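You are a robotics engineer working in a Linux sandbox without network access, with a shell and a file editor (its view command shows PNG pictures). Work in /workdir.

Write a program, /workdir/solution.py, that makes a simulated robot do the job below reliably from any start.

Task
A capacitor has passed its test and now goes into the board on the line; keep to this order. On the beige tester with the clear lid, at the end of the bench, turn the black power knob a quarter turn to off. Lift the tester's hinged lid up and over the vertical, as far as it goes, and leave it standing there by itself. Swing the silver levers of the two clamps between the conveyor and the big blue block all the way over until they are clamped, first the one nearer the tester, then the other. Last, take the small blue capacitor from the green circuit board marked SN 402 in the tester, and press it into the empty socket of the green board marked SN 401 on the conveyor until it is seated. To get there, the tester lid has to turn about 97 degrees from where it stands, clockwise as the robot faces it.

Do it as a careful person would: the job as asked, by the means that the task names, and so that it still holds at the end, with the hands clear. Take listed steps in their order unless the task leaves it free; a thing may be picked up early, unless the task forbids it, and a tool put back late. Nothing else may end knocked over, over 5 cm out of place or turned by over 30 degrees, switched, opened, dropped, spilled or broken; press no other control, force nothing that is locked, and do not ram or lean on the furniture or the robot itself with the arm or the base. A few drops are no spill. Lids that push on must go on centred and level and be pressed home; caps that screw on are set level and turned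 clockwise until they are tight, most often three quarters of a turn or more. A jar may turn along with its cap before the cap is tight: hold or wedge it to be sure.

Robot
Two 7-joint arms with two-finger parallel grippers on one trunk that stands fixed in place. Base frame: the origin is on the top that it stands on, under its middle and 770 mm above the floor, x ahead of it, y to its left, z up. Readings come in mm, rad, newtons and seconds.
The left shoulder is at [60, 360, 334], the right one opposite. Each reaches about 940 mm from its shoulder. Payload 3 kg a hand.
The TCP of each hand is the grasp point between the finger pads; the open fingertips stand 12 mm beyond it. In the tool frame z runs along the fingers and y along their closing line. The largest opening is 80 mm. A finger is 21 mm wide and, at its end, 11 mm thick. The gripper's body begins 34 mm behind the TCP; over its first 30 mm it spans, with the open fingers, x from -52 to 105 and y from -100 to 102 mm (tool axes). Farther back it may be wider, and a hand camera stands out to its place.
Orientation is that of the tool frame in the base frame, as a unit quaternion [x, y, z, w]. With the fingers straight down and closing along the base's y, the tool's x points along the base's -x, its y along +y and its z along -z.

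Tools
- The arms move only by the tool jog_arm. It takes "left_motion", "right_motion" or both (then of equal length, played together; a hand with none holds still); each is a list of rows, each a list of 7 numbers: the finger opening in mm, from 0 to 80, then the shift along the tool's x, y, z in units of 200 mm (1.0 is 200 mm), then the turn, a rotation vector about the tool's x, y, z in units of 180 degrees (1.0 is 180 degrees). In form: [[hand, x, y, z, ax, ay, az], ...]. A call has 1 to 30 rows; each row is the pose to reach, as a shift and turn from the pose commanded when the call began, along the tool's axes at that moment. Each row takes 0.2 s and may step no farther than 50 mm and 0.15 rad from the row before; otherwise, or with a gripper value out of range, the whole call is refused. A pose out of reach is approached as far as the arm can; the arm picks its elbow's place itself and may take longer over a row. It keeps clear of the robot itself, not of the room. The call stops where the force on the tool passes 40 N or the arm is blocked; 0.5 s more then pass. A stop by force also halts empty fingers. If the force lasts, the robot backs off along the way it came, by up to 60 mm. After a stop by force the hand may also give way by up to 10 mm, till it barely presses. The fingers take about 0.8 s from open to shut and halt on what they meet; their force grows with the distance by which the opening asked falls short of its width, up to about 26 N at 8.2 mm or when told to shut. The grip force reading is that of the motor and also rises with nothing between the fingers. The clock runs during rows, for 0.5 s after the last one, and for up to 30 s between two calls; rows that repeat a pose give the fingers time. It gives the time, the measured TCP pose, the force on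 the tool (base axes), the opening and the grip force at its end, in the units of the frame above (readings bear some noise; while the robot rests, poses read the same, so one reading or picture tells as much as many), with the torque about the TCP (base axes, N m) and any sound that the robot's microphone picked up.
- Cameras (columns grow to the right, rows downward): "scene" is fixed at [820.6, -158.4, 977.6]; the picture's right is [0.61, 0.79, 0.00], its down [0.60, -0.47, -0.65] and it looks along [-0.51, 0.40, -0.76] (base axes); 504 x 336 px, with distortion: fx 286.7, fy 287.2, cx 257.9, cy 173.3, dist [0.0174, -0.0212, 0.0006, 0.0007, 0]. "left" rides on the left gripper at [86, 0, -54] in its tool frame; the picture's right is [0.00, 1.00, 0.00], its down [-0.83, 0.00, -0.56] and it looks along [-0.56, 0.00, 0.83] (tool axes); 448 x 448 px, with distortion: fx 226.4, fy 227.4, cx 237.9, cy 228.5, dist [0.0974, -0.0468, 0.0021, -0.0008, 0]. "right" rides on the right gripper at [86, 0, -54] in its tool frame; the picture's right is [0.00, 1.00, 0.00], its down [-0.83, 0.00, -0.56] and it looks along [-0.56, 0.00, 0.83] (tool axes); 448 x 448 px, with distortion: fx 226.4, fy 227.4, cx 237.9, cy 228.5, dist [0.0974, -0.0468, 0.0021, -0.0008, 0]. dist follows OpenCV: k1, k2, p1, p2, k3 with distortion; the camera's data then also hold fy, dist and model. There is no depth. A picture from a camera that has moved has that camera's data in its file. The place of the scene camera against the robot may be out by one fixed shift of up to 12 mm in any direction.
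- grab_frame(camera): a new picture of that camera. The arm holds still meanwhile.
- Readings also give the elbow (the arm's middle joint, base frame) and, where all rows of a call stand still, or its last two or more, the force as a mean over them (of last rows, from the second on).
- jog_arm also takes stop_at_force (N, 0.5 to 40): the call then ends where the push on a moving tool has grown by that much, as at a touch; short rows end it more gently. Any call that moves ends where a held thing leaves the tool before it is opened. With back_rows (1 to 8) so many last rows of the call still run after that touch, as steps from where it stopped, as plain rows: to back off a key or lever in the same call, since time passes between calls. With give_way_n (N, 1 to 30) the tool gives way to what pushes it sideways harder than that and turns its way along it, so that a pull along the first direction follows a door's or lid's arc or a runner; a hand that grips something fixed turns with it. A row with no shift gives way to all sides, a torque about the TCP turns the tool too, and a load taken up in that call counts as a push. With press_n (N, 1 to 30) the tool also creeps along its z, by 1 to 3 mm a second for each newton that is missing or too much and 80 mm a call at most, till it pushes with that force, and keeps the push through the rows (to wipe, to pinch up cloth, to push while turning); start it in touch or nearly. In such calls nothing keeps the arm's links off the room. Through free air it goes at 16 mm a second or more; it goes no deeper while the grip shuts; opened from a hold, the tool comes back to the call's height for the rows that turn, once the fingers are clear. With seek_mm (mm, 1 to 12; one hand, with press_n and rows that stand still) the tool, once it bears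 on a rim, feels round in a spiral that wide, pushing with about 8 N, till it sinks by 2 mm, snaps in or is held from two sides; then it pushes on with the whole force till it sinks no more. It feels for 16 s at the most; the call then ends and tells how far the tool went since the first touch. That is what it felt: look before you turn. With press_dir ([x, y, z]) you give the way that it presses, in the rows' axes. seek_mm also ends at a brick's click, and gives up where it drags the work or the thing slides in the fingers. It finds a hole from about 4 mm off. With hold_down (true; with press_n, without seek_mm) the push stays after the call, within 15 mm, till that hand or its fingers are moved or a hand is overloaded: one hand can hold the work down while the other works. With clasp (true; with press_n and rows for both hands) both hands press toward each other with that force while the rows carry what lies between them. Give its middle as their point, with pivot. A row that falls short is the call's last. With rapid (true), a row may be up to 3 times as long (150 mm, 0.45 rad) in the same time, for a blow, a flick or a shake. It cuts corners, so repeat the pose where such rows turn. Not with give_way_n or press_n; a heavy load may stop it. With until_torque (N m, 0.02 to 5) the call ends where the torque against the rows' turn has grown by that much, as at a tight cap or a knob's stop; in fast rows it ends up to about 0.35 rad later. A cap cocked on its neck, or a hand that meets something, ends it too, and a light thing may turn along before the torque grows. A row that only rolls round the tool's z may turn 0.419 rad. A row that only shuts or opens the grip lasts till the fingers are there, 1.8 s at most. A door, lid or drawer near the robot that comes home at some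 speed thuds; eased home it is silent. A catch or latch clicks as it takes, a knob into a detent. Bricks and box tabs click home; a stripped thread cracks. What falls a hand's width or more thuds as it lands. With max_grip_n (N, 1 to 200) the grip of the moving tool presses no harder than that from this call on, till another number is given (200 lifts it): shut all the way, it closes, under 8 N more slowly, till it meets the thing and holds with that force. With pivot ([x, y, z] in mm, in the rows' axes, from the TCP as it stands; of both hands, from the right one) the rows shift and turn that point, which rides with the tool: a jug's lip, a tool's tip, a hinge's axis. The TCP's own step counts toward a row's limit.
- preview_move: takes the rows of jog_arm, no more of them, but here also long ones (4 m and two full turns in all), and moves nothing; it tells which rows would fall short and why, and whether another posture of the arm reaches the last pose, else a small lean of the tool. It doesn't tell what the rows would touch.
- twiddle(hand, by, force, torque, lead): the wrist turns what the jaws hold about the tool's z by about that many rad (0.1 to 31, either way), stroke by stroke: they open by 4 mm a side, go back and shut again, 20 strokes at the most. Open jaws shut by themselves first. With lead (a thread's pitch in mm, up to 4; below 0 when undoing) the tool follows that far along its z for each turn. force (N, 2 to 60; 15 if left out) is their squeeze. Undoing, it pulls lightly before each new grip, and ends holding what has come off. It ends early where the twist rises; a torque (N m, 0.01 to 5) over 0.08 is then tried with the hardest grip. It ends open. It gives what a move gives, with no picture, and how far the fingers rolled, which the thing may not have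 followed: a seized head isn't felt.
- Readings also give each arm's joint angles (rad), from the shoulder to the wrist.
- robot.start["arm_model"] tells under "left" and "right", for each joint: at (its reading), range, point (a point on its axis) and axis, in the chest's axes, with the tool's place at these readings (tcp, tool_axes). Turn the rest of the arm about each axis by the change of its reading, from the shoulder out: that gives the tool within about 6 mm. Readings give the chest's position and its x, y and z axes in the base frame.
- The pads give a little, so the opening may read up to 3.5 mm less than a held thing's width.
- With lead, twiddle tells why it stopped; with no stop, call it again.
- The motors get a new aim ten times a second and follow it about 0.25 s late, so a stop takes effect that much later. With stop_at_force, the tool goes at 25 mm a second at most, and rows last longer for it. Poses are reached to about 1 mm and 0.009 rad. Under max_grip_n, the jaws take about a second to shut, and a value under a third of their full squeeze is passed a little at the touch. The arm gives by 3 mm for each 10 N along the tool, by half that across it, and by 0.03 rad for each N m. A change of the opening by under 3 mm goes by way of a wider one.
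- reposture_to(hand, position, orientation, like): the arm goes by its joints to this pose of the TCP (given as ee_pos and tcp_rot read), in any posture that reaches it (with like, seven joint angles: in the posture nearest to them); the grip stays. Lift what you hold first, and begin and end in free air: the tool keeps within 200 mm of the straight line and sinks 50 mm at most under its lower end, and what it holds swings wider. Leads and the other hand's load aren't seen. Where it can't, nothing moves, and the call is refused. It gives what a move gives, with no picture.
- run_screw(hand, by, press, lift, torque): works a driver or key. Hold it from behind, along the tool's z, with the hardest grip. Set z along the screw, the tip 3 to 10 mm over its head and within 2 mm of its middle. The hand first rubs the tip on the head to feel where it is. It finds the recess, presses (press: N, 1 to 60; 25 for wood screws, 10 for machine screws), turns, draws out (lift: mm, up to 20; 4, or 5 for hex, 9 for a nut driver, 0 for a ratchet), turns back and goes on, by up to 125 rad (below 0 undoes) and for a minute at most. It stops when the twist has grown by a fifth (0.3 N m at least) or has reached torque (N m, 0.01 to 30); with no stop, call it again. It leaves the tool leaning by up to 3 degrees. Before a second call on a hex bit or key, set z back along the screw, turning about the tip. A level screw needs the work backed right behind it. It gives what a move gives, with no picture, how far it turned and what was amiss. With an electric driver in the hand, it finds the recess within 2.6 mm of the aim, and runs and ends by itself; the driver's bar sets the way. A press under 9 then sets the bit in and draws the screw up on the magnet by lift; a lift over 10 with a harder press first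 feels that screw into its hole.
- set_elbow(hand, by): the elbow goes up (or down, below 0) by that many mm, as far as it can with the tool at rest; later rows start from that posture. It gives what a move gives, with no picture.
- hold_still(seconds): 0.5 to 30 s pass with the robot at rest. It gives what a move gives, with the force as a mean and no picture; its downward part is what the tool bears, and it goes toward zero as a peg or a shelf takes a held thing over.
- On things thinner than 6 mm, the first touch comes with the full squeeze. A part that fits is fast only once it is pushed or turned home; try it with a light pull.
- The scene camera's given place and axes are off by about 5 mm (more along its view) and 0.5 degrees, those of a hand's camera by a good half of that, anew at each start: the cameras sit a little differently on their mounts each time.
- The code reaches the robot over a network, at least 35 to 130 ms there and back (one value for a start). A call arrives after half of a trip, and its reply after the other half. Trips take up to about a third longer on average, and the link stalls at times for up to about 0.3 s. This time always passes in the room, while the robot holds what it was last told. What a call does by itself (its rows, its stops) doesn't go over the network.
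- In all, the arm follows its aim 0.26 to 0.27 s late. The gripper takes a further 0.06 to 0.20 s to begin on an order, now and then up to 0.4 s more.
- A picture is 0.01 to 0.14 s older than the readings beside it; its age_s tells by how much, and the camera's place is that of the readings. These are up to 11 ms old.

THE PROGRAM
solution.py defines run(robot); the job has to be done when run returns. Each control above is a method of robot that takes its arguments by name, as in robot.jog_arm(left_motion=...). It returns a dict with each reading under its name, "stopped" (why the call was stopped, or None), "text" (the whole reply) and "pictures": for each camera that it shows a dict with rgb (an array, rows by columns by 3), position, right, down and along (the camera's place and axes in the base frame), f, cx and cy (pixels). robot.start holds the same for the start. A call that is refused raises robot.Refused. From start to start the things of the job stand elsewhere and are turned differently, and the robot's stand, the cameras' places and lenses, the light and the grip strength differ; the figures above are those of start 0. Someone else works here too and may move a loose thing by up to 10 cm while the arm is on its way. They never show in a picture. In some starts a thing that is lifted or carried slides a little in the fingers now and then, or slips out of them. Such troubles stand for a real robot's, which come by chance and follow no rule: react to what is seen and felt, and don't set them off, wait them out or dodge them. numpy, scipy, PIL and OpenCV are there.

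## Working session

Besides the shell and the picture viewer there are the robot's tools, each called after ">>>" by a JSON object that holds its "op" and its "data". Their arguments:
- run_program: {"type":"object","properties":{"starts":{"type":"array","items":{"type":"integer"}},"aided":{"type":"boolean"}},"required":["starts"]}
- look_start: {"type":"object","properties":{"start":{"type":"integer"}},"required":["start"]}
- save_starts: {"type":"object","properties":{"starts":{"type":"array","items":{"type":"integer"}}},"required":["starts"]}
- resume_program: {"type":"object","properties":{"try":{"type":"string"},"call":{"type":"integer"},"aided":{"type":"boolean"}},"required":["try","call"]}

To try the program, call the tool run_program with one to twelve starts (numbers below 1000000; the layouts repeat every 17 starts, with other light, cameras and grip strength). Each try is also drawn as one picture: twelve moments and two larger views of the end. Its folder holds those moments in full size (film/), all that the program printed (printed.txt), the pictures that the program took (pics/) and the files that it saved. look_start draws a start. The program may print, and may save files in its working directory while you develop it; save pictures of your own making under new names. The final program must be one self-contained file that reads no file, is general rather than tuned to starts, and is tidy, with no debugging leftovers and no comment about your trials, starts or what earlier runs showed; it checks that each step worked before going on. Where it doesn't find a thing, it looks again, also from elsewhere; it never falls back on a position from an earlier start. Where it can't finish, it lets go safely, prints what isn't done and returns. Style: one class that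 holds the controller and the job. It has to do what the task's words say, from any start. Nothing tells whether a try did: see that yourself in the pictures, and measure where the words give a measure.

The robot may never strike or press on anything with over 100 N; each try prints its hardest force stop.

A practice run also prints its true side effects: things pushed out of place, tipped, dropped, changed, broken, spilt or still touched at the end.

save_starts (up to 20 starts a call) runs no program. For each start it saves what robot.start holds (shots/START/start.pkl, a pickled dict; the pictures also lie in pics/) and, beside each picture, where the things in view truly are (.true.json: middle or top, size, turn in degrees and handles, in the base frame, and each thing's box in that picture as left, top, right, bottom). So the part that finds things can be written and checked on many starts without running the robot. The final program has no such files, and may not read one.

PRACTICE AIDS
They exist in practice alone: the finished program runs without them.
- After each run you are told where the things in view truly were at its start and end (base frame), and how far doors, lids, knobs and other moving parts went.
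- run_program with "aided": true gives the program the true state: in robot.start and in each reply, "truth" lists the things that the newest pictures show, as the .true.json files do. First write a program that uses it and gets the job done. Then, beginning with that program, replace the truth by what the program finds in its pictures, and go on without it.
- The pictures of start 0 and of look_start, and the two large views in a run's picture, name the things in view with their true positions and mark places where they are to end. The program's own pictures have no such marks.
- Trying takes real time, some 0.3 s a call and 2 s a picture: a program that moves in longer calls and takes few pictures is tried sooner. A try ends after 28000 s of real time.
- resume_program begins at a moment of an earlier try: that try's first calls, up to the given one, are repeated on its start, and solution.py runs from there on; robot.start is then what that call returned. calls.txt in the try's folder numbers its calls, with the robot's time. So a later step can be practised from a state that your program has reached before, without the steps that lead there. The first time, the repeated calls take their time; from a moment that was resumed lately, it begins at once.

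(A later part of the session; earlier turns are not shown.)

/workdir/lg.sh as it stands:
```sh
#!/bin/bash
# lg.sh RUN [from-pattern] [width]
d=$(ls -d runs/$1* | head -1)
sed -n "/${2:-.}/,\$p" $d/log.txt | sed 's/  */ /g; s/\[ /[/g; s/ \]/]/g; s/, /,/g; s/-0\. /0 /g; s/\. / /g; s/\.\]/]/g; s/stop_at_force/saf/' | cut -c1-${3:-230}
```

>>> {"op": "run_program", "data": {"starts": [18,19,20,22,28,33]}}

```text
start 18: the program ran to its end; ended at 196 s after 101 calls; force stops 0; side effects: none; picture: runs/014_start18/film.png
truly, at the start (base frame, mm): tester power switch middle [-5.0, 800.0, 70.0], turned to 90.0 degrees (shut 0.0, open 90.0); tester lid middle [150.0, 710.0, 94.0], turned to -0.0 degrees (shut 0.0, open 100.0); left swing clamp middle [614.0, 151.0, 199.0], turned to 0.0 degrees (shut 0.0, open 58.0); right swing clamp middle [614.0, 23.0, 198.0], turned to 0.0 degrees (shut 0.0, open 58.0); blue capacitor middle [-3.0, 710.0, 73.0], turned -90.0 degrees; board SN 401 socket top [524.0, 74.0, 157.0], turned -90.0 degrees; circuit board middle [524.0, 74.0, 159.0], turned -90.0 degrees; board carrier middle [524.0, 74.0, 156.0], turned -90.0 degrees; circuit board middle [-3.0, 710.0, 64.0], turned -90.0 degrees; test button middle [-2.0, 615.0, 65.0], slid to -0.0 (shut 0.0, open 3.0); board tester plug middle [288.0, 980.0, 95.0], turned -90.0 degrees; board tester cord middle [157.0, 936.0, 10.0]
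truly, at the end (base frame, mm): tester power switch middle [-5.0, 800.0, 70.0], turned to 2.7 degrees (shut 0.0, open 90.0); tester lid middle [276.0, 710.0, 152.0], turned to 100.0 degrees (shut 0.0, open 100.0); left swing clamp middle [594.0, 137.0, 199.0], turned to 58.0 degrees (shut 0.0, open 58.0); right swing clamp middle [594.0, 9.0, 198.0], turned to 58.0 degrees (shut 0.0, open 58.0); blue capacitor middle [523.0, 74.0, 168.0], turned -90.0 degrees; board SN 401 socket top [523.0, 74.0, 157.0], turned -90.0 degrees; left clamp piston middle [568.0, 142.0, 169.0], slid to 1.6 (shut 0.0, open 4.0); circuit board middle [523.0, 74.0, 159.0], turned -90.0 degrees; board carrier middle [524.0, 74.0, 156.0], turned -90.0 degrees; right clamp piston middle [568.0, 15.0, 169.0], slid to 1.6 (shut 0.0, open 4.0); board carrier middle [524.0, -426.0, 156.0], turned -90.0 degrees; small pin header middle [625.0, -358.0, 165.0], turned -115.0 degrees; small pin header middle [628.0, -382.0, 165.0], turned -68.0 degrees; small pin header middle [631.0, -406.0, 165.0], turned -71.0 degrees; small pin header middle [625.0, -430.0, 165.0], turned -74.0 degrees; small pin header middle [654.0, -362.0, 165.0], turned -77.0 degrees
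truly, parts that move: tester power switch turns from 0 (shut) to 90 (open) degrees: 90 at the start, 2.7 to 90 on the way, 2.7 at the end; tester lid turns from 0 (shut) to 100 (open) degrees: -0 at the start, -0 to 100 on the way, 100 at the end; left swing clamp turns from 0 (shut) to 58 (open) degrees: 0 at the start, 0 to 58 on the way, 58 at the end; right swing clamp turns from 0 (shut) to 58 (open) degrees: 0 at the start, 0 to 58 on the way, 58 at the end; test button slides from 0 (shut) to 3 (open) mm: -0 at the start, -0 to -0 on the way, -0 at the end; lamp switch turns from 0 (shut) to 90 (open) degrees: 0 at the start, 0 to 0 on the way, 0 at the end; main switch turns from 0 (shut) to 90 (open) degrees: 90 at the start, 90 to 90 on the way, 90 at the end; left socket contact slides from 0 (shut) to 2 (open) mm: -0 at the start, -0 to 0.5 on the way, 0.4 at the end
The job is done.

start 19: the program ran to its end; ended at 192 s after 98 calls; force stops 0; side effects: none; picture: runs/014_start19/film.png
truly, at the start (base frame, mm): tester power switch middle [45.0, 800.0, 70.0], turned to 90.0 degrees (shut 0.0, open 90.0); tester lid middle [200.0, 710.0, 94.0], turned to -0.0 degrees (shut 0.0, open 100.0); left swing clamp middle [664.0, 151.0, 199.0], turned to 0.0 degrees (shut 0.0, open 58.0); right swing clamp middle [664.0, 23.0, 198.0], turned to 0.0 degrees (shut 0.0, open 58.0); blue capacitor middle [42.0, 710.0, 73.0], turned -90.0 degrees; board SN 401 socket top [574.0, 74.0, 157.0], turned -90.0 degrees; circuit board middle [574.0, 74.0, 159.0], turned -90.0 degrees; board carrier middle [574.0, 74.0, 156.0], turned -90.0 degrees; circuit board middle [42.0, 710.0, 64.0], turned -90.0 degrees; test button middle [48.0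, 615.0, 65.0], slid to -0.0 (shut 0.0, open 3.0); board tester cord middle [207.0, 936.0, 10.0]; board tester plug middle [338.0, 980.0, 95.0], turned -90.0 degrees
truly, at the end (base frame, mm): tester power switch middle [45.0, 800.0, 70.0], turned to 0.0 degrees (shut 0.0, open 90.0); tester lid middle [326.0, 710.0, 152.0], turned to 100.0 degrees (shut 0.0, open 100.0); left swing clamp middle [644.0, 137.0, 199.0], turned to 58.0 degrees (shut 0.0, open 58.0); right swing clamp middle [644.0, 9.0, 198.0], turned to 58.0 degrees (shut 0.0, open 58.0); blue capacitor middle [572.0, 74.0, 168.0], turned -90.0 degrees; board SN 401 socket top [572.0, 74.0, 157.0], turned -90.0 degrees; left clamp piston middle [618.0, 142.0, 169.0], slid to 1.6 (shut 0.0, open 4.0); circuit board middle [572.0, 74.0, 159.0], turned -90.0 degrees; board carrier middle [574.0, 73.0, 156.0], turned -90.0 degrees; right clamp piston middle [618.0, 15.0, 169.0], slid to 1.6 (shut 0.0, open 4.0); board carrier middle [574.0, -426.0, 156.0], turned -90.0 degrees; small pin header middle [675.0, -358.0, 165.0], turned -115.0 degrees; small pin header middle [678.0, -382.0, 165.0], turned -68.0 degrees; small pin header middle [675.0, -430.0, 165.0], turned -74.0 degrees; small pin header middle [681.0, -406.0, 165.0], turned -71.0 degrees; lamp switch middle [330.0, -495.0, 65.0], turned to 0.0 degrees (shut 0.0, open 90.0)
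truly, parts that move: tester power switch turns from 0 (shut) to 90 (open) degrees: 90 at the start, -0 to 90 on the way, 0 at the end; tester lid turns from 0 (shut) to 100 (open) degrees: -0 at the start, -0 to 100 on the way, 100 at the end; left swing clamp turns from 0 (shut) to 58 (open) degrees: 0 at the start, 0 to 58 on the way, 58 at the end; right swing clamp turns from 0 (shut) to 58 (open) degrees: 0 at the start, 0 to 58 on the way, 58 at the end; test button slides from 0 (shut) to 3 (open) mm: -0 at the start, -0 to -0 on the way, -0 at the end; lamp switch turns from 0 (shut) to 90 (open) degrees: 0 at the start, 0 to 0 on the way, 0 at the end; left socket contact slides from 0 (shut) to 2 (open) mm: -0 at the start, -0 to 0.6 on the way, 0.6 at the end; left clamp piston slides from 0 (shut) to 4 (open) mm: -0 at the start, -0 to 1.6 on the way, 1.6 at the end
The job is done.

start 20: the program ran to its end; ended at 190 s after 95 calls; force stops 0; side effects: none; picture: runs/014_start20/film.png
truly, at the start (base frame, mm): tester power switch middle [-5.0, 800.0, 70.0], turned to 90.0 degrees (shut 0.0, open 90.0); tester lid middle [150.0, 710.0, 94.0], turned to -0.0 degrees (shut 0.0, open 100.0); left swing clamp middle [614.0, 151.0, 199.0], turned to 0.0 degrees (shut 0.0, open 58.0); right swing clamp middle [614.0, 23.0, 198.0], turned to 0.0 degrees (shut 0.0, open 58.0); blue capacitor middle [19.0, 710.0, 73.0], turned -90.0 degrees; board SN 401 socket top [524.0, 74.0, 157.0], turned -90.0 degrees; circuit board middle [524.0, 74.0, 159.0], turned -90.0 degrees; board carrier middle [524.0, 74.0, 156.0], turned -90.0 degrees; circuit board middle [19.0, 710.0, 64.0], turned -90.0 degrees; test button middle [-2.0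, 615.0, 65.0], slid to -0.0 (shut 0.0, open 3.0); board tester plug middle [288.0, 980.0, 95.0], turned -90.0 degrees; board tester cord middle [157.0, 936.0, 10.0]
truly, at the end (base frame, mm): tester power switch middle [-5.0, 800.0, 70.0], turned to 0.0 degrees (shut 0.0, open 90.0); tester lid middle [276.0, 710.0, 152.0], turned to 100.0 degrees (shut 0.0, open 100.0); left swing clamp middle [594.0, 137.0, 199.0], turned to 58.0 degrees (shut 0.0, open 58.0); right swing clamp middle [594.0, 9.0, 198.0], turned to 58.0 degrees (shut 0.0, open 58.0); blue capacitor middle [523.0, 75.0, 168.0], turned -90.0 degrees; board SN 401 socket top [523.0, 75.0, 157.0], turned -90.0 degrees; left clamp piston middle [568.0, 142.0, 169.0], slid to 1.6 (shut 0.0, open 4.0); circuit board middle [523.0, 75.0, 159.0], turned -90.0 degrees; board carrier middle [524.0, 73.0, 156.0], turned -90.0 degrees; right clamp piston middle [568.0, 15.0, 169.0], slid to 1.6 (shut 0.0, open 4.0); board carrier middle [524.0, -426.0, 156.0], turned -90.0 degrees; small pin header middle [625.0, -358.0, 165.0], turned -115.0 degrees; small pin header middle [628.0, -382.0, 165.0], turned -68.0 degrees; small pin header middle [631.0, -406.0, 165.0], turned -71.0 degrees; small pin header middle [625.0, -430.0, 165.0], turned -74.0 degrees; small pin header middle [654.0, -362.0, 165.0], turned -77.0 degrees
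truly, parts that move: tester power switch turns from 0 (shut) to 90 (open) degrees: 90 at the start, -0 to 90 on the way, 0 at the end; tester lid turns from 0 (shut) to 100 (open) degrees: -0 at the start, -0 to 100 on the way, 100 at the end; left swing clamp turns from 0 (shut) to 58 (open) degrees: 0 at the start, 0 to 58 on the way, 58 at the end; right swing clamp turns from 0 (shut) to 58 (open) degrees: 0 at the start, 0 to 58 on the way, 58 at the end; test button slides from 0 (shut) to 3 (open) mm: -0 at the start, -0 to -0 on the way, -0 at the end; left socket contact slides from 0 (shut) to 2 (open) mm: -0 at the start, -0 to 0.5 on the way, 0.4 at the end; left clamp piston slides from 0 (shut) to 4 (open) mm: -0 at the start, -0 to 1.6 on the way, 1.6 at the end; right socket contact slides from 0 (shut) to 2 (open) mm: -0 at the start, -0 to 0.6 on the way, 0.6 at the end
The job is done.

start 22: the program ran to its end; ended at 191 s after 108 calls; force stops 0; side effects: none; picture: runs/014_start22/film.png
truly, at the start (base frame, mm): tester power switch middle [45.0, 750.0, 70.0], turned to 90.0 degrees (shut 0.0, open 90.0); tester lid middle [200.0, 660.0, 94.0], turned to -0.0 degrees (shut 0.0, open 100.0); left swing clamp middle [664.0, 101.0, 199.0], turned to 0.0 degrees (shut 0.0, open 58.0); right swing clamp middle [664.0, -27.0, 198.0], turned to 0.0 degrees (shut 0.0, open 58.0); blue capacitor middle [42.0, 660.0, 73.0], turned -90.0 degrees; board SN 401 socket top [574.0, 24.0, 157.0], turned -90.0 degrees; circuit board middle [574.0, 24.0, 159.0], turned -90.0 degrees; board carrier middle [574.0, 24.0, 156.0], turned -90.0 degrees; circuit board middle [42.0, 660.0, 64.0], turned -90.0 degrees; test button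 middle [48.0, 565.0, 65.0], slid to -0.0 (shut 0.0, open 3.0); board tester plug middle [338.0, 930.0, 95.0], turned -90.0 degrees
truly, at the end (base frame, mm): tester power switch middle [45.0, 750.0, 70.0], turned to -0.0 degrees (shut 0.0, open 90.0); tester lid middle [326.0, 660.0, 152.0], turned to 100.0 degrees (shut 0.0, open 100.0); left swing clamp middle [644.0, 87.0, 199.0], turned to 58.0 degrees (shut 0.0, open 58.0); right swing clamp middle [664.0, -27.0, 198.0], turned to 0.0 degrees (shut 0.0, open 58.0); blue capacitor middle [55.0, 661.0, 73.0], turned -85.0 degrees; board SN 401 socket top [574.0, 24.0, 157.0], turned -90.0 degrees; right clamp piston middle [654.0, -1.0, 170.0], slid to -0.0 (shut 0.0, open 4.0); circuit board middle [574.0, 24.0, 159.0], turned -90.0 degrees; right socket contact middle [574.0, -2.0, 159.0], slid to -0.0 (shut 0.0, open 2.0); board carrier middle [574.0, 24.0, 156.0], turned -90.0 degrees; board carrier middle [574.0, -476.0, 156.0], turned -90.0 degrees; small pin header middle [675.0, -408.0, 165.0], turned -115.0 degrees; small pin header middle [678.0, -432.0, 165.0], turned -68.0 degrees; small pin header middle [681.0, -456.0, 165.0], turned -71.0 degrees; small pin header middle [675.0, -480.0, 165.0], turned -74.0 degrees; small pin header middle [704.0, -412.0, 165.0], turned -77.0 degrees
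truly, parts that move: tester power switch turns from 0 (shut) to 90 (open) degrees: 90 at the start, -0 to 90 on the way, -0 at the end; tester lid turns from 0 (shut) to 100 (open) degrees: -0 at the start, -0 to 100 on the way, 100 at the end; left swing clamp turns from 0 (shut) to 58 (open) degrees: 0 at the start, 0 to 58 on the way, 58 at the end; right swing clamp turns from 0 (shut) to 58 (open) degrees: 0 at the start, 0 to 0 on the way, 0 at the end; test button slides from 0 (shut) to 3 (open) mm: -0 at the start, -0 to -0 on the way, -0 at the end; main switch turns from 0 (shut) to 90 (open) degrees: 90 at the start, 90 to 90 on the way, 90 at the end; left socket contact slides from 0 (shut) to 2 (open) mm: -0 at the start, -0 to -0 on the way, -0 at the end; left clamp piston slides from 0 (shut) to 4 (open) mm: -0 at the start, -0 to 1.6 on the way, 1.6 at the end
Stopped, because a clamp's lever isn't all the way over. Not done: closing the clamps, seating the capacitor

start 28: the program ran to its end; ended at 203 s after 100 calls; force stops 0; side effects: none; picture: runs/014_start28/film.png
truly, at the start (base frame, mm): tester power switch middle [-5.0, 750.0, 70.0], turned to 90.0 degrees (shut 0.0, open 90.0); tester lid middle [150.0, 660.0, 94.0], turned to -0.0 degrees (shut 0.0, open 100.0); left swing clamp middle [614.0, 101.0, 199.0], turned to 0.0 degrees (shut 0.0, open 58.0); right swing clamp middle [614.0, -27.0, 198.0], turned to 0.0 degrees (shut 0.0, open 58.0); blue capacitor middle [-6.0, 660.0, 73.0], turned -90.0 degrees; board SN 401 socket top [524.0, 24.0, 157.0], turned -90.0 degrees; circuit board middle [524.0, 24.0, 159.0], turned -90.0 degrees; board carrier middle [524.0, 24.0, 156.0], turned -90.0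 degrees; circuit board middle [-6.0, 660.0, 64.0], turned -90.0 degrees; board tester plug middle [288.0, 930.0, 95.0], turned -90.0 degrees; test button middle [-2.0, 565.0, 65.0], slid to -0.0 (shut 0.0, open 3.0); board tester cord middle [157.0, 886.0, 10.0]
truly, at the end (base frame, mm): tester power switch middle [-5.0, 750.0, 70.0], turned to 0.0 degrees (shut 0.0, open 90.0); tester lid middle [276.0, 660.0, 152.0], turned to 100.0 degrees (shut 0.0, open 100.0); left swing clamp middle [594.0, 87.0, 199.0], turned to 58.0 degrees (shut 0.0, open 58.0); right swing clamp middle [594.0, -41.0, 198.0], turned to 58.0 degrees (shut 0.0, open 58.0); blue capacitor middle [521.0, 24.0, 168.0], turned -90.0 degrees; board SN 401 socket top [522.0, 24.0, 157.0], turned -90.0 degrees; left clamp piston middle [568.0, 92.0, 169.0], slid to 1.6 (shut 0.0, open 4.0); circuit board middle [522.0, 24.0, 159.0], turned -90.0 degrees; board carrier middle [524.0, 23.0, 156.0], turned -90.0 degrees; right clamp piston middle [568.0, -35.0, 169.0], slid to 1.6 (shut 0.0, open 4.0); board carrier middle [524.0, -476.0, 156.0], turned -90.0 degrees; small pin header middle [625.0, -408.0, 165.0], turned -115.0 degrees; small pin header middle [628.0, -432.0, 165.0], turned -68.0 degrees; small pin header middle [631.0, -456.0, 165.0], turned -71.0 degrees; small pin header middle [625.0, -480.0, 165.0], turned -74.0 degrees; small pin header middle [654.0, -412.0, 165.0], turned -77.0 degrees
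truly, parts that move: tester power switch turns from 0 (shut) to 90 (open) degrees: 90 at the start, -0 to 90 on the way, 0 at the end; tester lid turns from 0 (shut) to 100 (open) degrees: -0 at the start, -0 to 100 on the way, 100 at the end; left swing clamp turns from 0 (shut) to 58 (open) degrees: 0 at the start, 0 to 58 on the way, 58 at the end; right swing clamp turns from 0 (shut) to 58 (open) degrees: 0 at the start, 0 to 58 on the way, 58 at the end; test button slides from 0 (shut) to 3 (open) mm: -0 at the start, -0 to -0 on the way, -0 at the end; lamp switch turns from 0 (shut) to 90 (open) degrees: 0 at the start, 0 to 0 on the way, 0 at the end; left socket contact slides from 0 (shut) to 2 (open) mm: -0 at the start, -0 to 0.5 on the way, 0.5 at the end; left clamp piston slides from 0 (shut) to 4 (open) mm: -0 at the start, -0 to 1.6 on the way, 1.6 at the end
The job is done.

start 33: the program ran to its end; ended at 222 s after 116 calls; force stops 0; side effects: none; picture: runs/014_start33/film.png
truly, at the start (base frame, mm): tester power switch middle [-5.0, 750.0, 70.0], turned to 90.0 degrees (shut 0.0, open 90.0); tester lid middle [150.0, 660.0, 94.0], turned to -0.0 degrees (shut 0.0, open 100.0); left swing clamp middle [614.0, 101.0, 199.0], turned to 0.0 degrees (shut 0.0, open 58.0); right swing clamp middle [614.0, -27.0, 198.0], turned to 0.0 degrees (shut 0.0, open 58.0); blue capacitor middle [6.0, 660.0, 73.0], turned -90.0 degrees; board SN 401 socket top [524.0, 24.0, 157.0], turned -90.0 degrees; circuit board middle [524.0, 24.0, 159.0], turned -90.0 degrees; board carrier middle [524.0, 24.0, 156.0], turned -90.0 degrees; circuit board middle [6.0, 660.0, 64.0], turned -90.0 degrees; board tester plug middle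 [288.0, 930.0, 95.0], turned -90.0 degrees; test button middle [-2.0, 565.0, 65.0], slid to -0.0 (shut 0.0, open 3.0); board tester cord middle [157.0, 886.0, 10.0]
truly, at the end (base frame, mm): tester power switch middle [-5.0, 750.0, 70.0], turned to 0.0 degrees (shut 0.0, open 90.0); tester lid middle [276.0, 660.0, 152.0], turned to 100.0 degrees (shut 0.0, open 100.0); left swing clamp middle [594.0, 87.0, 199.0], turned to 58.0 degrees (shut 0.0, open 58.0); right swing clamp middle [594.0, -41.0, 198.0], turned to 58.0 degrees (shut 0.0, open 58.0); blue capacitor middle [524.0, 25.0, 168.0], turned -90.0 degrees; board SN 401 socket top [524.0, 25.0, 157.0], turned -90.0 degrees; left clamp piston middle [568.0, 92.0, 169.0], slid to 1.6 (shut 0.0, open 4.0); circuit board middle [524.0, 25.0, 159.0], turned -90.0 degrees; board carrier middle [524.0, 23.0, 156.0], turned -90.0 degrees; right clamp piston middle [568.0, -35.0, 169.0], slid to 1.6 (shut 0.0, open 4.0); board carrier middle [524.0, -476.0, 156.0], turned -90.0 degrees; small pin header middle [625.0, -408.0, 165.0], turned -115.0 degrees; small pin header middle [628.0, -432.0, 165.0], turned -68.0 degrees; small pin header middle [631.0, -456.0, 165.0], turned -71.0 degrees; small pin header middle [625.0, -480.0, 165.0], turned -74.0 degrees; small pin header middle [654.0, -412.0, 165.0], turned -77.0 degrees
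truly, parts that move: tester power switch turns from 0 (shut) to 90 (open) degrees: 90 at the start, -0 to 90 on the way, 0 at the end; tester lid turns from 0 (shut) to 100 (open) degrees: -0 at the start, -0 to 100 on the way, 100 at the end; left swing clamp turns from 0 (shut) to 58 (open) degrees: 0 at the start, 0 to 58 on the way, 58 at the end; right swing clamp turns from 0 (shut) to 58 (open) degrees: 0 at the start, 0 to 58 on the way, 58 at the end; test button slides from 0 (shut) to 3 (open) mm: -0 at the start, -0 to -0 on the way, -0 at the end; main switch turns from 0 (shut) to 90 (open) degrees: 90 at the start, 90 to 90 on the way, 90 at the end; left socket contact slides from 0 (shut) to 2 (open) mm: -0 at the start, -0 to 0.7 on the way, 0.5 at the end; left clamp piston slides from 0 (shut) to 4 (open) mm: -0 at the start, -0 to 1.6 on the way, 1.6 at the end
The job is done.
```

```bash
cd /workdir; ./lg.sh 014_start22 "closing the cl" 170 | tail -75; echo; ./lg.sh 014_start18 "TESTER" 170 | head -22
```

```text
 t=92.3 l 12 [640.5 23.1 271.7 -0.3 15.1 0.3] e [0.5 -0.5 0.4 0 0.1 0.3] F [0.5,-0.1,0.4] T [0.01,-0.03,-0.01] g 80.0 0.1 
shot 11
 t=96.1 l 15 [532.8 -42.8 267.8 -40.2 -12 12.1] e [-0.7 0.9 0.4 0.1 0 0.1] F [0.3,1.0,0.8] T [0.01,0.0,0.0] g 80.0 0.0 
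shot 12
 t=99.4 l 13 [582 -13.9 266.3 -80.3 -0.2 0.1] e [0.5 0 1.4 0 -0.2 0.1] F [0.0,0.0,-0.1] T [-0.03,0.01,-0.03] g 80.0 0.1 
shot 13
BOARD [574.81 24.03 156.59 -0.04 0.17 -0.09] [2.24 0.9 -6.75 0.06 -0.26 0.25] 0.91
clamps 0.8 [668.08 76.71 198.35 0.25 0 0]
 t=104.3 l 9 [701.9 6.1 325.9 -57.9 0.1 -0.3] e [1.1 0.6 -0.3 -0.1 0.1 -0.3] F [0.3,-0.2,-0.2] T [-0.04,0.03,-0.03] g 80.0 0.1 
shot 14
 t=107.4 l 12 [722 32.8 306.1 0.3 -0.1 -0] e [0.3 -0.6 -0.9 0.1 -0.1 -0] F [0.8,-0.3,0.3] T [0.04,0.0,-0.01] g 80.0 0.1 
shot 15
CLAMPS [667.63 76.95 197.97 0.1 0 0] 0.89
swing -60 -60.15 1.0
 t=111.8 l 14 [676.2 60.3 252.3 -60 -0.1 0.1] e [-0.9 -0.2 0.3 0.1 -0.1 0.1] F [0.0,-0.4,0.1] T [-0.03,0.01,0.01] g 19.9 0.0 
 t=113.4 l 4 [676.8 60.7 235.7 -59.9 -0.2 -0] e [-0.3 0.2 0.7 0.2 -0.2 -0] F [-0.1,-0.7,0.9] T [-0.01,0.03,0.02] g 19.9 0.0 {'saf': 8} 
 t=115.1 l 4 [676.8 60.5 217.6 -59.9 -0.2 -0] e [-0.3 0 0.6 0.2 -0.2 -0] F [-0.3,-0.3,-1.2] T [0.01,0.05,-0.01] g 19.9 0.0 {'saf': 8} 
 t=116.2 l 1 [676.7 60.4 217.6 -59.3 -0.1 -0.1] e [-0.3 -0.1 0.5 0.7 0 -0.1] F [0.6,0.2,-0.4] T [-0.23,-0.06,0.37] g 6.3 25.3 
 t=120.2 l 17 [685.6 75.2 217.4 -0.7 0.3 0.6] e [-1 -1.8 0.4 -0.8 0.3 0.6] F [-8.5,-1.7,3.5] T [0.11,-0.02,-0.29] g 6.2 25.0 
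 t=121.2 l 2 [685.5 75.7 217.4 1.1 0.3 0.2] e [-1.1 -1.9 0.4 -1 0.3 0.2] F [-8.1,-0.7,4.2] T [0.19,0.16,-0.31] g 6.2 25.0 click 
 t=122.2 l 2 [685.6 75.8 217.4 3 0.3 0.4] e [-1 -2.5 0.4 -1.1 0.3 0.4] F [-6.5,-3.9,1.1] T [0.18,-0.03,-0.46] g 6.5 25.2 
 t=123.6 l 1 [685.8 76.1 217.3 3.1 0.4 0.4] e [-0.8 -2.2 0.3 -1 0.4 0.4] F [-0.9,-0.1,-0.6] T [-0.01,0.0,0.0] g 20.7 0.0 
 t=125.2 l 5 [687.2 78.3 257.5 4.1 -0.1 0.3] e [0.6 0 0.5 0 -0.1 0.3] F [-1.8,-0.8,0.0] T [-0.02,-0.02,0.04] g 20.7 0.0 
 t=126.8 l 5 [712.3 76.8 286.6 0.3 0.2 0.3] e [0.7 -0.2 -1.4 0.2 0.2 0.3] F [0.4,0.9,0.6] T [0.0,0.01,0.01] g 79.5 0.0 
shot 16
swing -6 -4.41 0.68
 t=129.3 l 5 [687 75.4 252.4 -4.6 -0.2 0.1] e [0.4 -0.1 0.4 -0.3 -0.2 0.1] F [1.1,0.0,1.1] T [0.04,-0.01,0.0] g 20.1 0.1 
 t=130.9 l 4 [685.8 75.3 235.2 -4.6 -0.2 0.1] e [-0.8 -0.2 0.2 -0.3 -0.2 0.1] F [0.2,0.3,-0.2] T [0.01,-0.01,-0.02] g 20.1 0.2 {'saf': 8} 
 t=132.6 l 4 [686.8 75.5 216.9 -4.6 -0.2 0.1] e [0.2 0 -0.1 -0.3 -0.2 0.1] F [-0.2,-0.5,-0.2] T [0.0,0.03,-0.03] g 20.1 0.1 {'saf': 8} 
 t=133.7 l 1 [686.8 75.7 216.8 -3.7 0.1 -0.3] e [0.2 0.2 -0.2 0.7 0.2 -0.4] F [-0.9,0.9,-0.3] T [-0.16,0.02,0.31] g 6.5 25.6 
 t=135.1 l 4 [686.8 75.9 216.8 -0.2 0.2 -0.1] e [0.2 -1.1 -0.2 -0.3 0.2 -0.1] F [0.0,-2.7,0.4] T [0.05,-0.07,-0.15] g 6.3 25.4 
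 t=136.1 l 2 [686.8 76 216.8 1.1 0.1 0.1] e [0.2 -1.6 -0.2 -1 0.1 0.1] F [-0.5,-3.1,0.3] T [0.12,-0.15,-0.36] g 6.1 25.2 
 t=137.1 l 2 [686.5 76.1 216.7 3.3 0 0] e [-0.1 -2.2 -0.3 -0.8 0 0] F [1.3,-3.1,0.4] T [0.17,-0.04,-0.43] g 6.8 25.4 
 t=138.1 l 2 [686.5 76.2 216.7 5.3 0.1 0] e [0 -2.8 -0.3 -0.8 0.1 0] F [0.8,-3.5,0.2] T [0.13,-0.17,-0.44] g 7.1 25.1 
 t=139.1 l 2 [686.3 76.3 216.7 7 0 0.2] e [-0.1 -3.3 -0.3 -1.1 0 0.2] F [5.4,-6.6,0.2] T [0.19,-0.04,-0.41] g 7.5 25.5 
 t=140.1 l 2 [686.2 76.4 216.7 9.3 0 0.1] e [-0.1 -3.9 -0.3 -0.8 0 0.1] F [4.7,-9.0,-0.3] T [0.16,-0.01,-0.4] g 8.5 24.7 
 t=141.4 l 1 [686.2 76.5 216.7 9.2 0.1 -0.1] e [-0.1 -3.8 -0.3 -0.9 0.1 -0.1] F [0.0,0.0,0.3] T [0.0,-0.03,-0.01] g 20.2 0.1 
 t=143.0 l 5 [685.5 80.1 256.8 10.2 0.1 -0.1] e [-0.8 -0.2 -0.2 0.1 0.1 -0.1] F [-0.5,0.2,0.6] T [-0.02,0.03,-0.03] g 20.2 0.1 
 t=145.4 l 9 [708.6 62 288.5 -20 -0.1 0] e [-0.4 0 0.5 -0.1 -0.1 0] F [-0.5,-0.3,0.2] T [-0.04,0.04,0.01] g 79.7 0.0 
shot 17
swing -3 -2.85 1.0
 t=148.2 l 7 [686.9 74.7 251.1 -2.6 0.2 -0.1] e [0.3 -1.3 -0.9 0.1 0.2 -0.1] F [0.5,0.0,-0.7] T [0.01,0.01,-0.01] g 20.4 0.0 
 t=149.8 l 4 [687 75.8 234.4 -2.6 0.2 -0.1] e [0.4 -0.2 -0.6 0.1 0.2 -0.1] F [0.3,0.0,-0.1] T [0.01,-0.03,-0.02] g 20.4 0.0 {'saf': 8} 
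 t=151.6 l 4 [687 75.8 216.6 -2.6 0.2 -0.1] e [0.4 -0.2 -0.4 0.1 0.2 -0.1] F [0.4,-0.8,-0.3] T [-0.01,0.01,0.01] g 20.4 0.0 {'saf': 8} 
 t=152.8 l 1 [687 75.6 216.7 -2.2 0.2 -0.3] e [0.3 -0.4 -0.2 0.5 0.2 -0.3] F [-0.4,0.2,-0.1] T [-0.15,-0.03,0.25] g 6.3 25.2 
 t=154.2 l 4 [686.9 75.7 216.7 -0.3 0.1 0.1] e [0.3 -1.3 -0.3 -0.4 0.1 0.1] F [1.5,-4.7,0.8] T [0.05,0.04,-0.04] g 6.0 24.6 
 t=155.2 l 2 [686.8 75.8 216.7 1.1 0 0.3] e [0.2 -1.8 -0.3 -1 0 0.3] F [4.8,-3.9,-0.1] T [0.12,-0.07,-0.33] g 6.6 24.7 
 t=156.2 l 2 [686.7 75.9 216.7 3 -0.2 0.1] e [0.1 -2.4 -0.3 -1.1 -0.2 0.1] F [6.2,-6.4,0.9] T [0.14,0.03,-0.39] g 6.7 24.6 
 t=157.3 l 2 [686.6 76 216.7 5.2 -0.2 0.2] e [0.1 -3 -0.3 -0.9 -0.2 0.2] F [1.9,-5.0,-0.6] T [0.12,-0.03,-0.42] g 7.3 25.4 
 t=158.2 l 2 [686.5 76.1 216.7 7 -0.3 -0.1] e [0.1 -3.5 -0.3 -1.1 -0.3 -0.1] F [6.5,-7.6,-0.1] T [0.18,-0.04,-0.38] g 7.7 25.3 
 t=159.2 l 2 [686.5 76.3 217 8.9 -0.2 0.2] e [0.2 -4 0 -1.2 -0.2 0.2] F [2.6,-8.3,0.4] T [0.17,-0.04,-0.45] g 8.4 24.5 
 t=161.2 l 1 [686.5 76.3 217 8.9 -0.1 -0] e [0.2 -4 0 -1.2 -0.1 -0] F [0.0,0.3,0.2] T [-0.02,0.0,-0.01] g 20.3 0.0 
 t=162.7 l 5 [686.9 81.6 257.8 9.9 -0.1 -0] e [0.6 1.3 0.8 -0.2 -0.1 -0] F [0.0,-0.3,-0.1] T [-0.01,0.01,-0.01] g 20.3 0.0 
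 t=165.5 l 11 [701.5 49.3 287.6 -39.7 0.1 -0] e [0.1 0.6 -0.4 0.2 0.1 -0] F [0.5,0.2,-0.3] T [0.0,-0.01,-0.03] g 79.8 0.0 
shot 18
swing -3 -3.99 1.0
 t=169.2 l 9 [687.1 76.1 252.2 -3.9 0 0] e [0.5 0.4 0.2 0 0 0] F [0.6,-0.6,-0.3] T [-0.02,-0.02,0.01] g 19.4 0.1 
 t=170.8 l 4 [686.1 74.9 235.1 -3.9 0 0] e [-0.5 -0.8 0.1 0 0 0] F [-0.4,-0.4,0.4] T [-0.02,-0.01,-0.03] g 19.4 0.0 {'saf': 8} 
 t=172.4 l 4 [686 75.9 218.3 -4 0 0] e [-0.6 0.2 1.3 -0.1 0 0] F [-0.3,-0.3,-0.6] T [-0.01,-0.03,0.0] g 19.4 0.1 {'saf': 8} 
 t=173.6 l 1 [686 75.6 218.4 -3.3 0 -0.3] e [-0.4 -0.1 1.1 0.6 0 -0.3] F [0.2,-1.6,0.1] T [-0.22,0.05,0.35] g 6.4 25.5 
 t=175.0 l 4 [686.1 75.7 218.3 -0.5 0.2 -0.1] e [-0.5 -1.3 1.3 -0.6 0.2 -0.1] F [-4.8,-4.1,2.2] T [0.02,-0.17,-0.09] g 6.3 24.6 
 t=175.9 l 2 [686.2 75.8 218.3 1.1 0.3 0.1] e [-0.4 -1.8 1.3 -1 0.3 0.1] F [-3.2,-2.7,5.4] T [0.18,0.19,-0.32] g 6.4 25.6 
 t=176.9 l 2 [686.1 75.9 218.3 3.1 -0.1 0.3] e [-0.5 -2.4 1.3 -1 -0.1 0.3] F [0.9,-5.1,2.3] T [0.15,-0.12,-0.45] g 6.5 25.4 
 t=177.9 l 2 [686 76 218.3 5 -0.1 0.2] e [-0.5 -3 1.3 -1.1 -0.1 0.2] F [-1.7,-6.4,2.8] T [0.16,-0.07,-0.46] g 7.0 25.4 
 t=178.9 l 2 [685.9 76 218.3 7 -0.4 0.3] e [-0.5 -3.6 1.3 -1.1 -0.4 0.3] F [1.1,-6.1,3.8] T [0.15,-0.08,-0.45] g 7.7 24.7 
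 t=179.9 l 2 [685.9 76.1 218.2 9.1 -0.3 0.3] e [-0.4 -4.2 1.2 -1 -0.3 0.3] F [1.0,-7.4,2.4] T [0.18,-0.03,-0.43] g 8.7 25.5 
 t=181.3 l 1 [686 76.2 218.2 8.8 -0.2 0.1] e [-0.3 -4.1 1.2 -1.3 -0.2 0.1] F [-0.3,0.0,-0.3] T [0.01,0.0,-0.01] g 20.2 0.1 
 t=182.9 l 5 [686.3 80.9 257 9.9 -0.2 0.1] e [0 0.6 0 -0.2 -0.2 0.1] F [0.0,0.3,-0.3] T [0.0,0.0,0.0] g 20.2 0.1 
 t=186.3 l 14 [689.1 38.3 287 -59.6 0.1 -0.1] e [-0.6 -0.6 -1 0.3 0.1 -0.1] F [0.8,0.1,0.1] T [0.03,-0.01,0.01] g 79.5 0.1 
shot 19
swing -3 -3.71 1.0
 t=188.5 l 7 [675.4 33.4 288.8 -79.8 0.1 -0.1] e [0.1 -0.2 0.8 0.1 0.1 -0.1] F [0.8,-0.2,0.7] T [-0.02,0.02,-0.03] g 79.5 0.0 
shot 20
 t=189.5 l 1 [675.4 33.4 288.8 -79.8 0.1 -0.1] e [0 -0.2 0.6 0.1 0.1 -0.1] F [-0.3,-0.3,0.0] T [-0.04,-0.02,-0.03] g 79.5 0.0 
 t=191.1 l 5 [675.4 33.9 347.7 -79.8 0.1 -0.1] e [0 0.4 -0.5 0.1 0.1 -0.1] F [0.3,-0.1,-0.4] T [0.01,0.01,-0.03] g 79.5 0.1 

TESTER [-4.75 801.08 60.62 -0.11 0 0] [0.77 -0.94 2.36 0.03 0.37 -0.04] 0.9
swing -95 -90.79 1.0
 t=23.1 l 6 [-5.2 801.2 115.9 -90.8 0 -0.2] e [-0.5 0.1 -0.7 0.1 0 -0.2] F [0.2,-0.4,-0.7] T [-0.01,0.01,0.0] g 30.0 0.1 
 t=24.7 l 4 [-4.4 801.1 100 -90.8 0 -0.2] e [0.3 0 0.4 0.1 0 -0.2] F [-0.4,-0.5,-0.9] T [-0.04,0.05,0.02] g 30.0 0.2 {'saf': 8} 
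 t=26.3 l 4 [-5.3 801.3 81.5 -90.8 0 -0.2] e [-0.6 0.2 -0.1 0.1 0 -0.2] F [0.5,0.1,-0.3] T [-0.02,0.02,-0.04] g 30.0 0.1 {'saf': 8} 
 t=27.5 l 1 [-4.9 801.4 81.4 -90.6 0 -0.2] e [0 0.3 -0.2 0.2 0 -0.1] F [-1.2,0.7,0.1] T [0.07,0.04,0.31] g 9.4 19.8 
 t=32.9 l 24 [-6.2 800.5 81.6 -3.4 0 0] e [-1.5 -0.6 0 -0.3 0 0] F [-4.0,0.8,0.4] T [-0.03,0.05,-0.39] g 17.6 19.9 
 t=34.1 l 3 [-6 800.3 81.6 -0.9 0 0] e [-1.3 -0.8 0 -0.8 0 0] F [-4.8,0.0,0.7] T [-0.01,-0.03,-0.34] g 17.0 19.7 
 t=35.1 l 2 [-5.9 800.2 81.6 1.1 0 -0] e [-1.2 -0.9 0 -0.7 0 -0] F [-2.7,-2.0,0.6] T [0.02,0.04,-0.36] g 16.5 19.8 
 t=36.1 l 2 [-5.7 800.1 81.6 3.2 0.1 0] e [-1 -1 0 -0.7 0.1 0] F [-2.9,-2.1,0.4] T [0.02,-0.02,-0.35] g 15.6 20.2 
 t=37.1 l 2 [-5.7 800 81.5 5.3 0.1 0] e [-1 -1.1 -0.1 -0.6 0.1 0] F [-1.5,-2.2,1.9] T [0.12,0.08,-0.4] g 15.2 20.0 
 t=38.1 l 2 [-5.6 800 81.5 7.5 0.1 0] e [-0.9 -1.1 -0.1 -0.4 0.1 0] F [-1.4,-2.7,1.1] T [0.0,-0.05,-0.34] g 14.5 20.4 
 t=39.1 l 2 [-5.4 799.9 81.5 9.3 -0.2 -0] e [-0.7 -1.2 -0.1 -0.6 -0.2 -0] F [-2.1,-2.8,1.1] T [-0.02,0.15,-0.38] g 14.1 19.5 
 t=40.3 l 1 [-5.5 801.2 81.5 9.9 -0.2 -0] e [-0.8 0.1 -0.1 0 -0.2 -0] F [0.5,0.2,0.2] T [0.0,0.04,0.0] g 30.0 0.1 click 
 t=41.9 l 5 [-5.3 800.6 141.1 9.8 -0.2 -0.1] e [-0.6 -0.5 -0.5 -0.1 -0.2 -0.1] F [0.6,0.8,-0.1] T [0.02,0.04,0.02] g 30.0 0.1 
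 t=43.8 l 6 [30.3 801 179.5 0 -0.1 0.1] e [-0.6 0 0.1 0.1 -0.1 0.1] F [0.6,-0.8,0.5] T [0.03,-0.01,-0.01] g 80.2 0.0 
shot 6
swing -5 -3.22 1.0
== opening the lid
swing 0.0 0.05 0.96
 t=49.4 l 17 [100.1 700.1 199 89.6 -0.2 0.1] e [0 -0.8 0.2 -0.3 -0.2 0.1] F [-0.5,0.9,0.2] T [-0.02,0.02,0.01] g 80.2 0.1 
 t=51.6 l 5 [99.8 700.7 173.4 90.2 0.3 0] e [-0.3 -0.2 -0.4 0.3 0.3 -0] F [0.4,-0.3,0.3] T [0.0,0.02,0.01] g 30.1 0.0 
```

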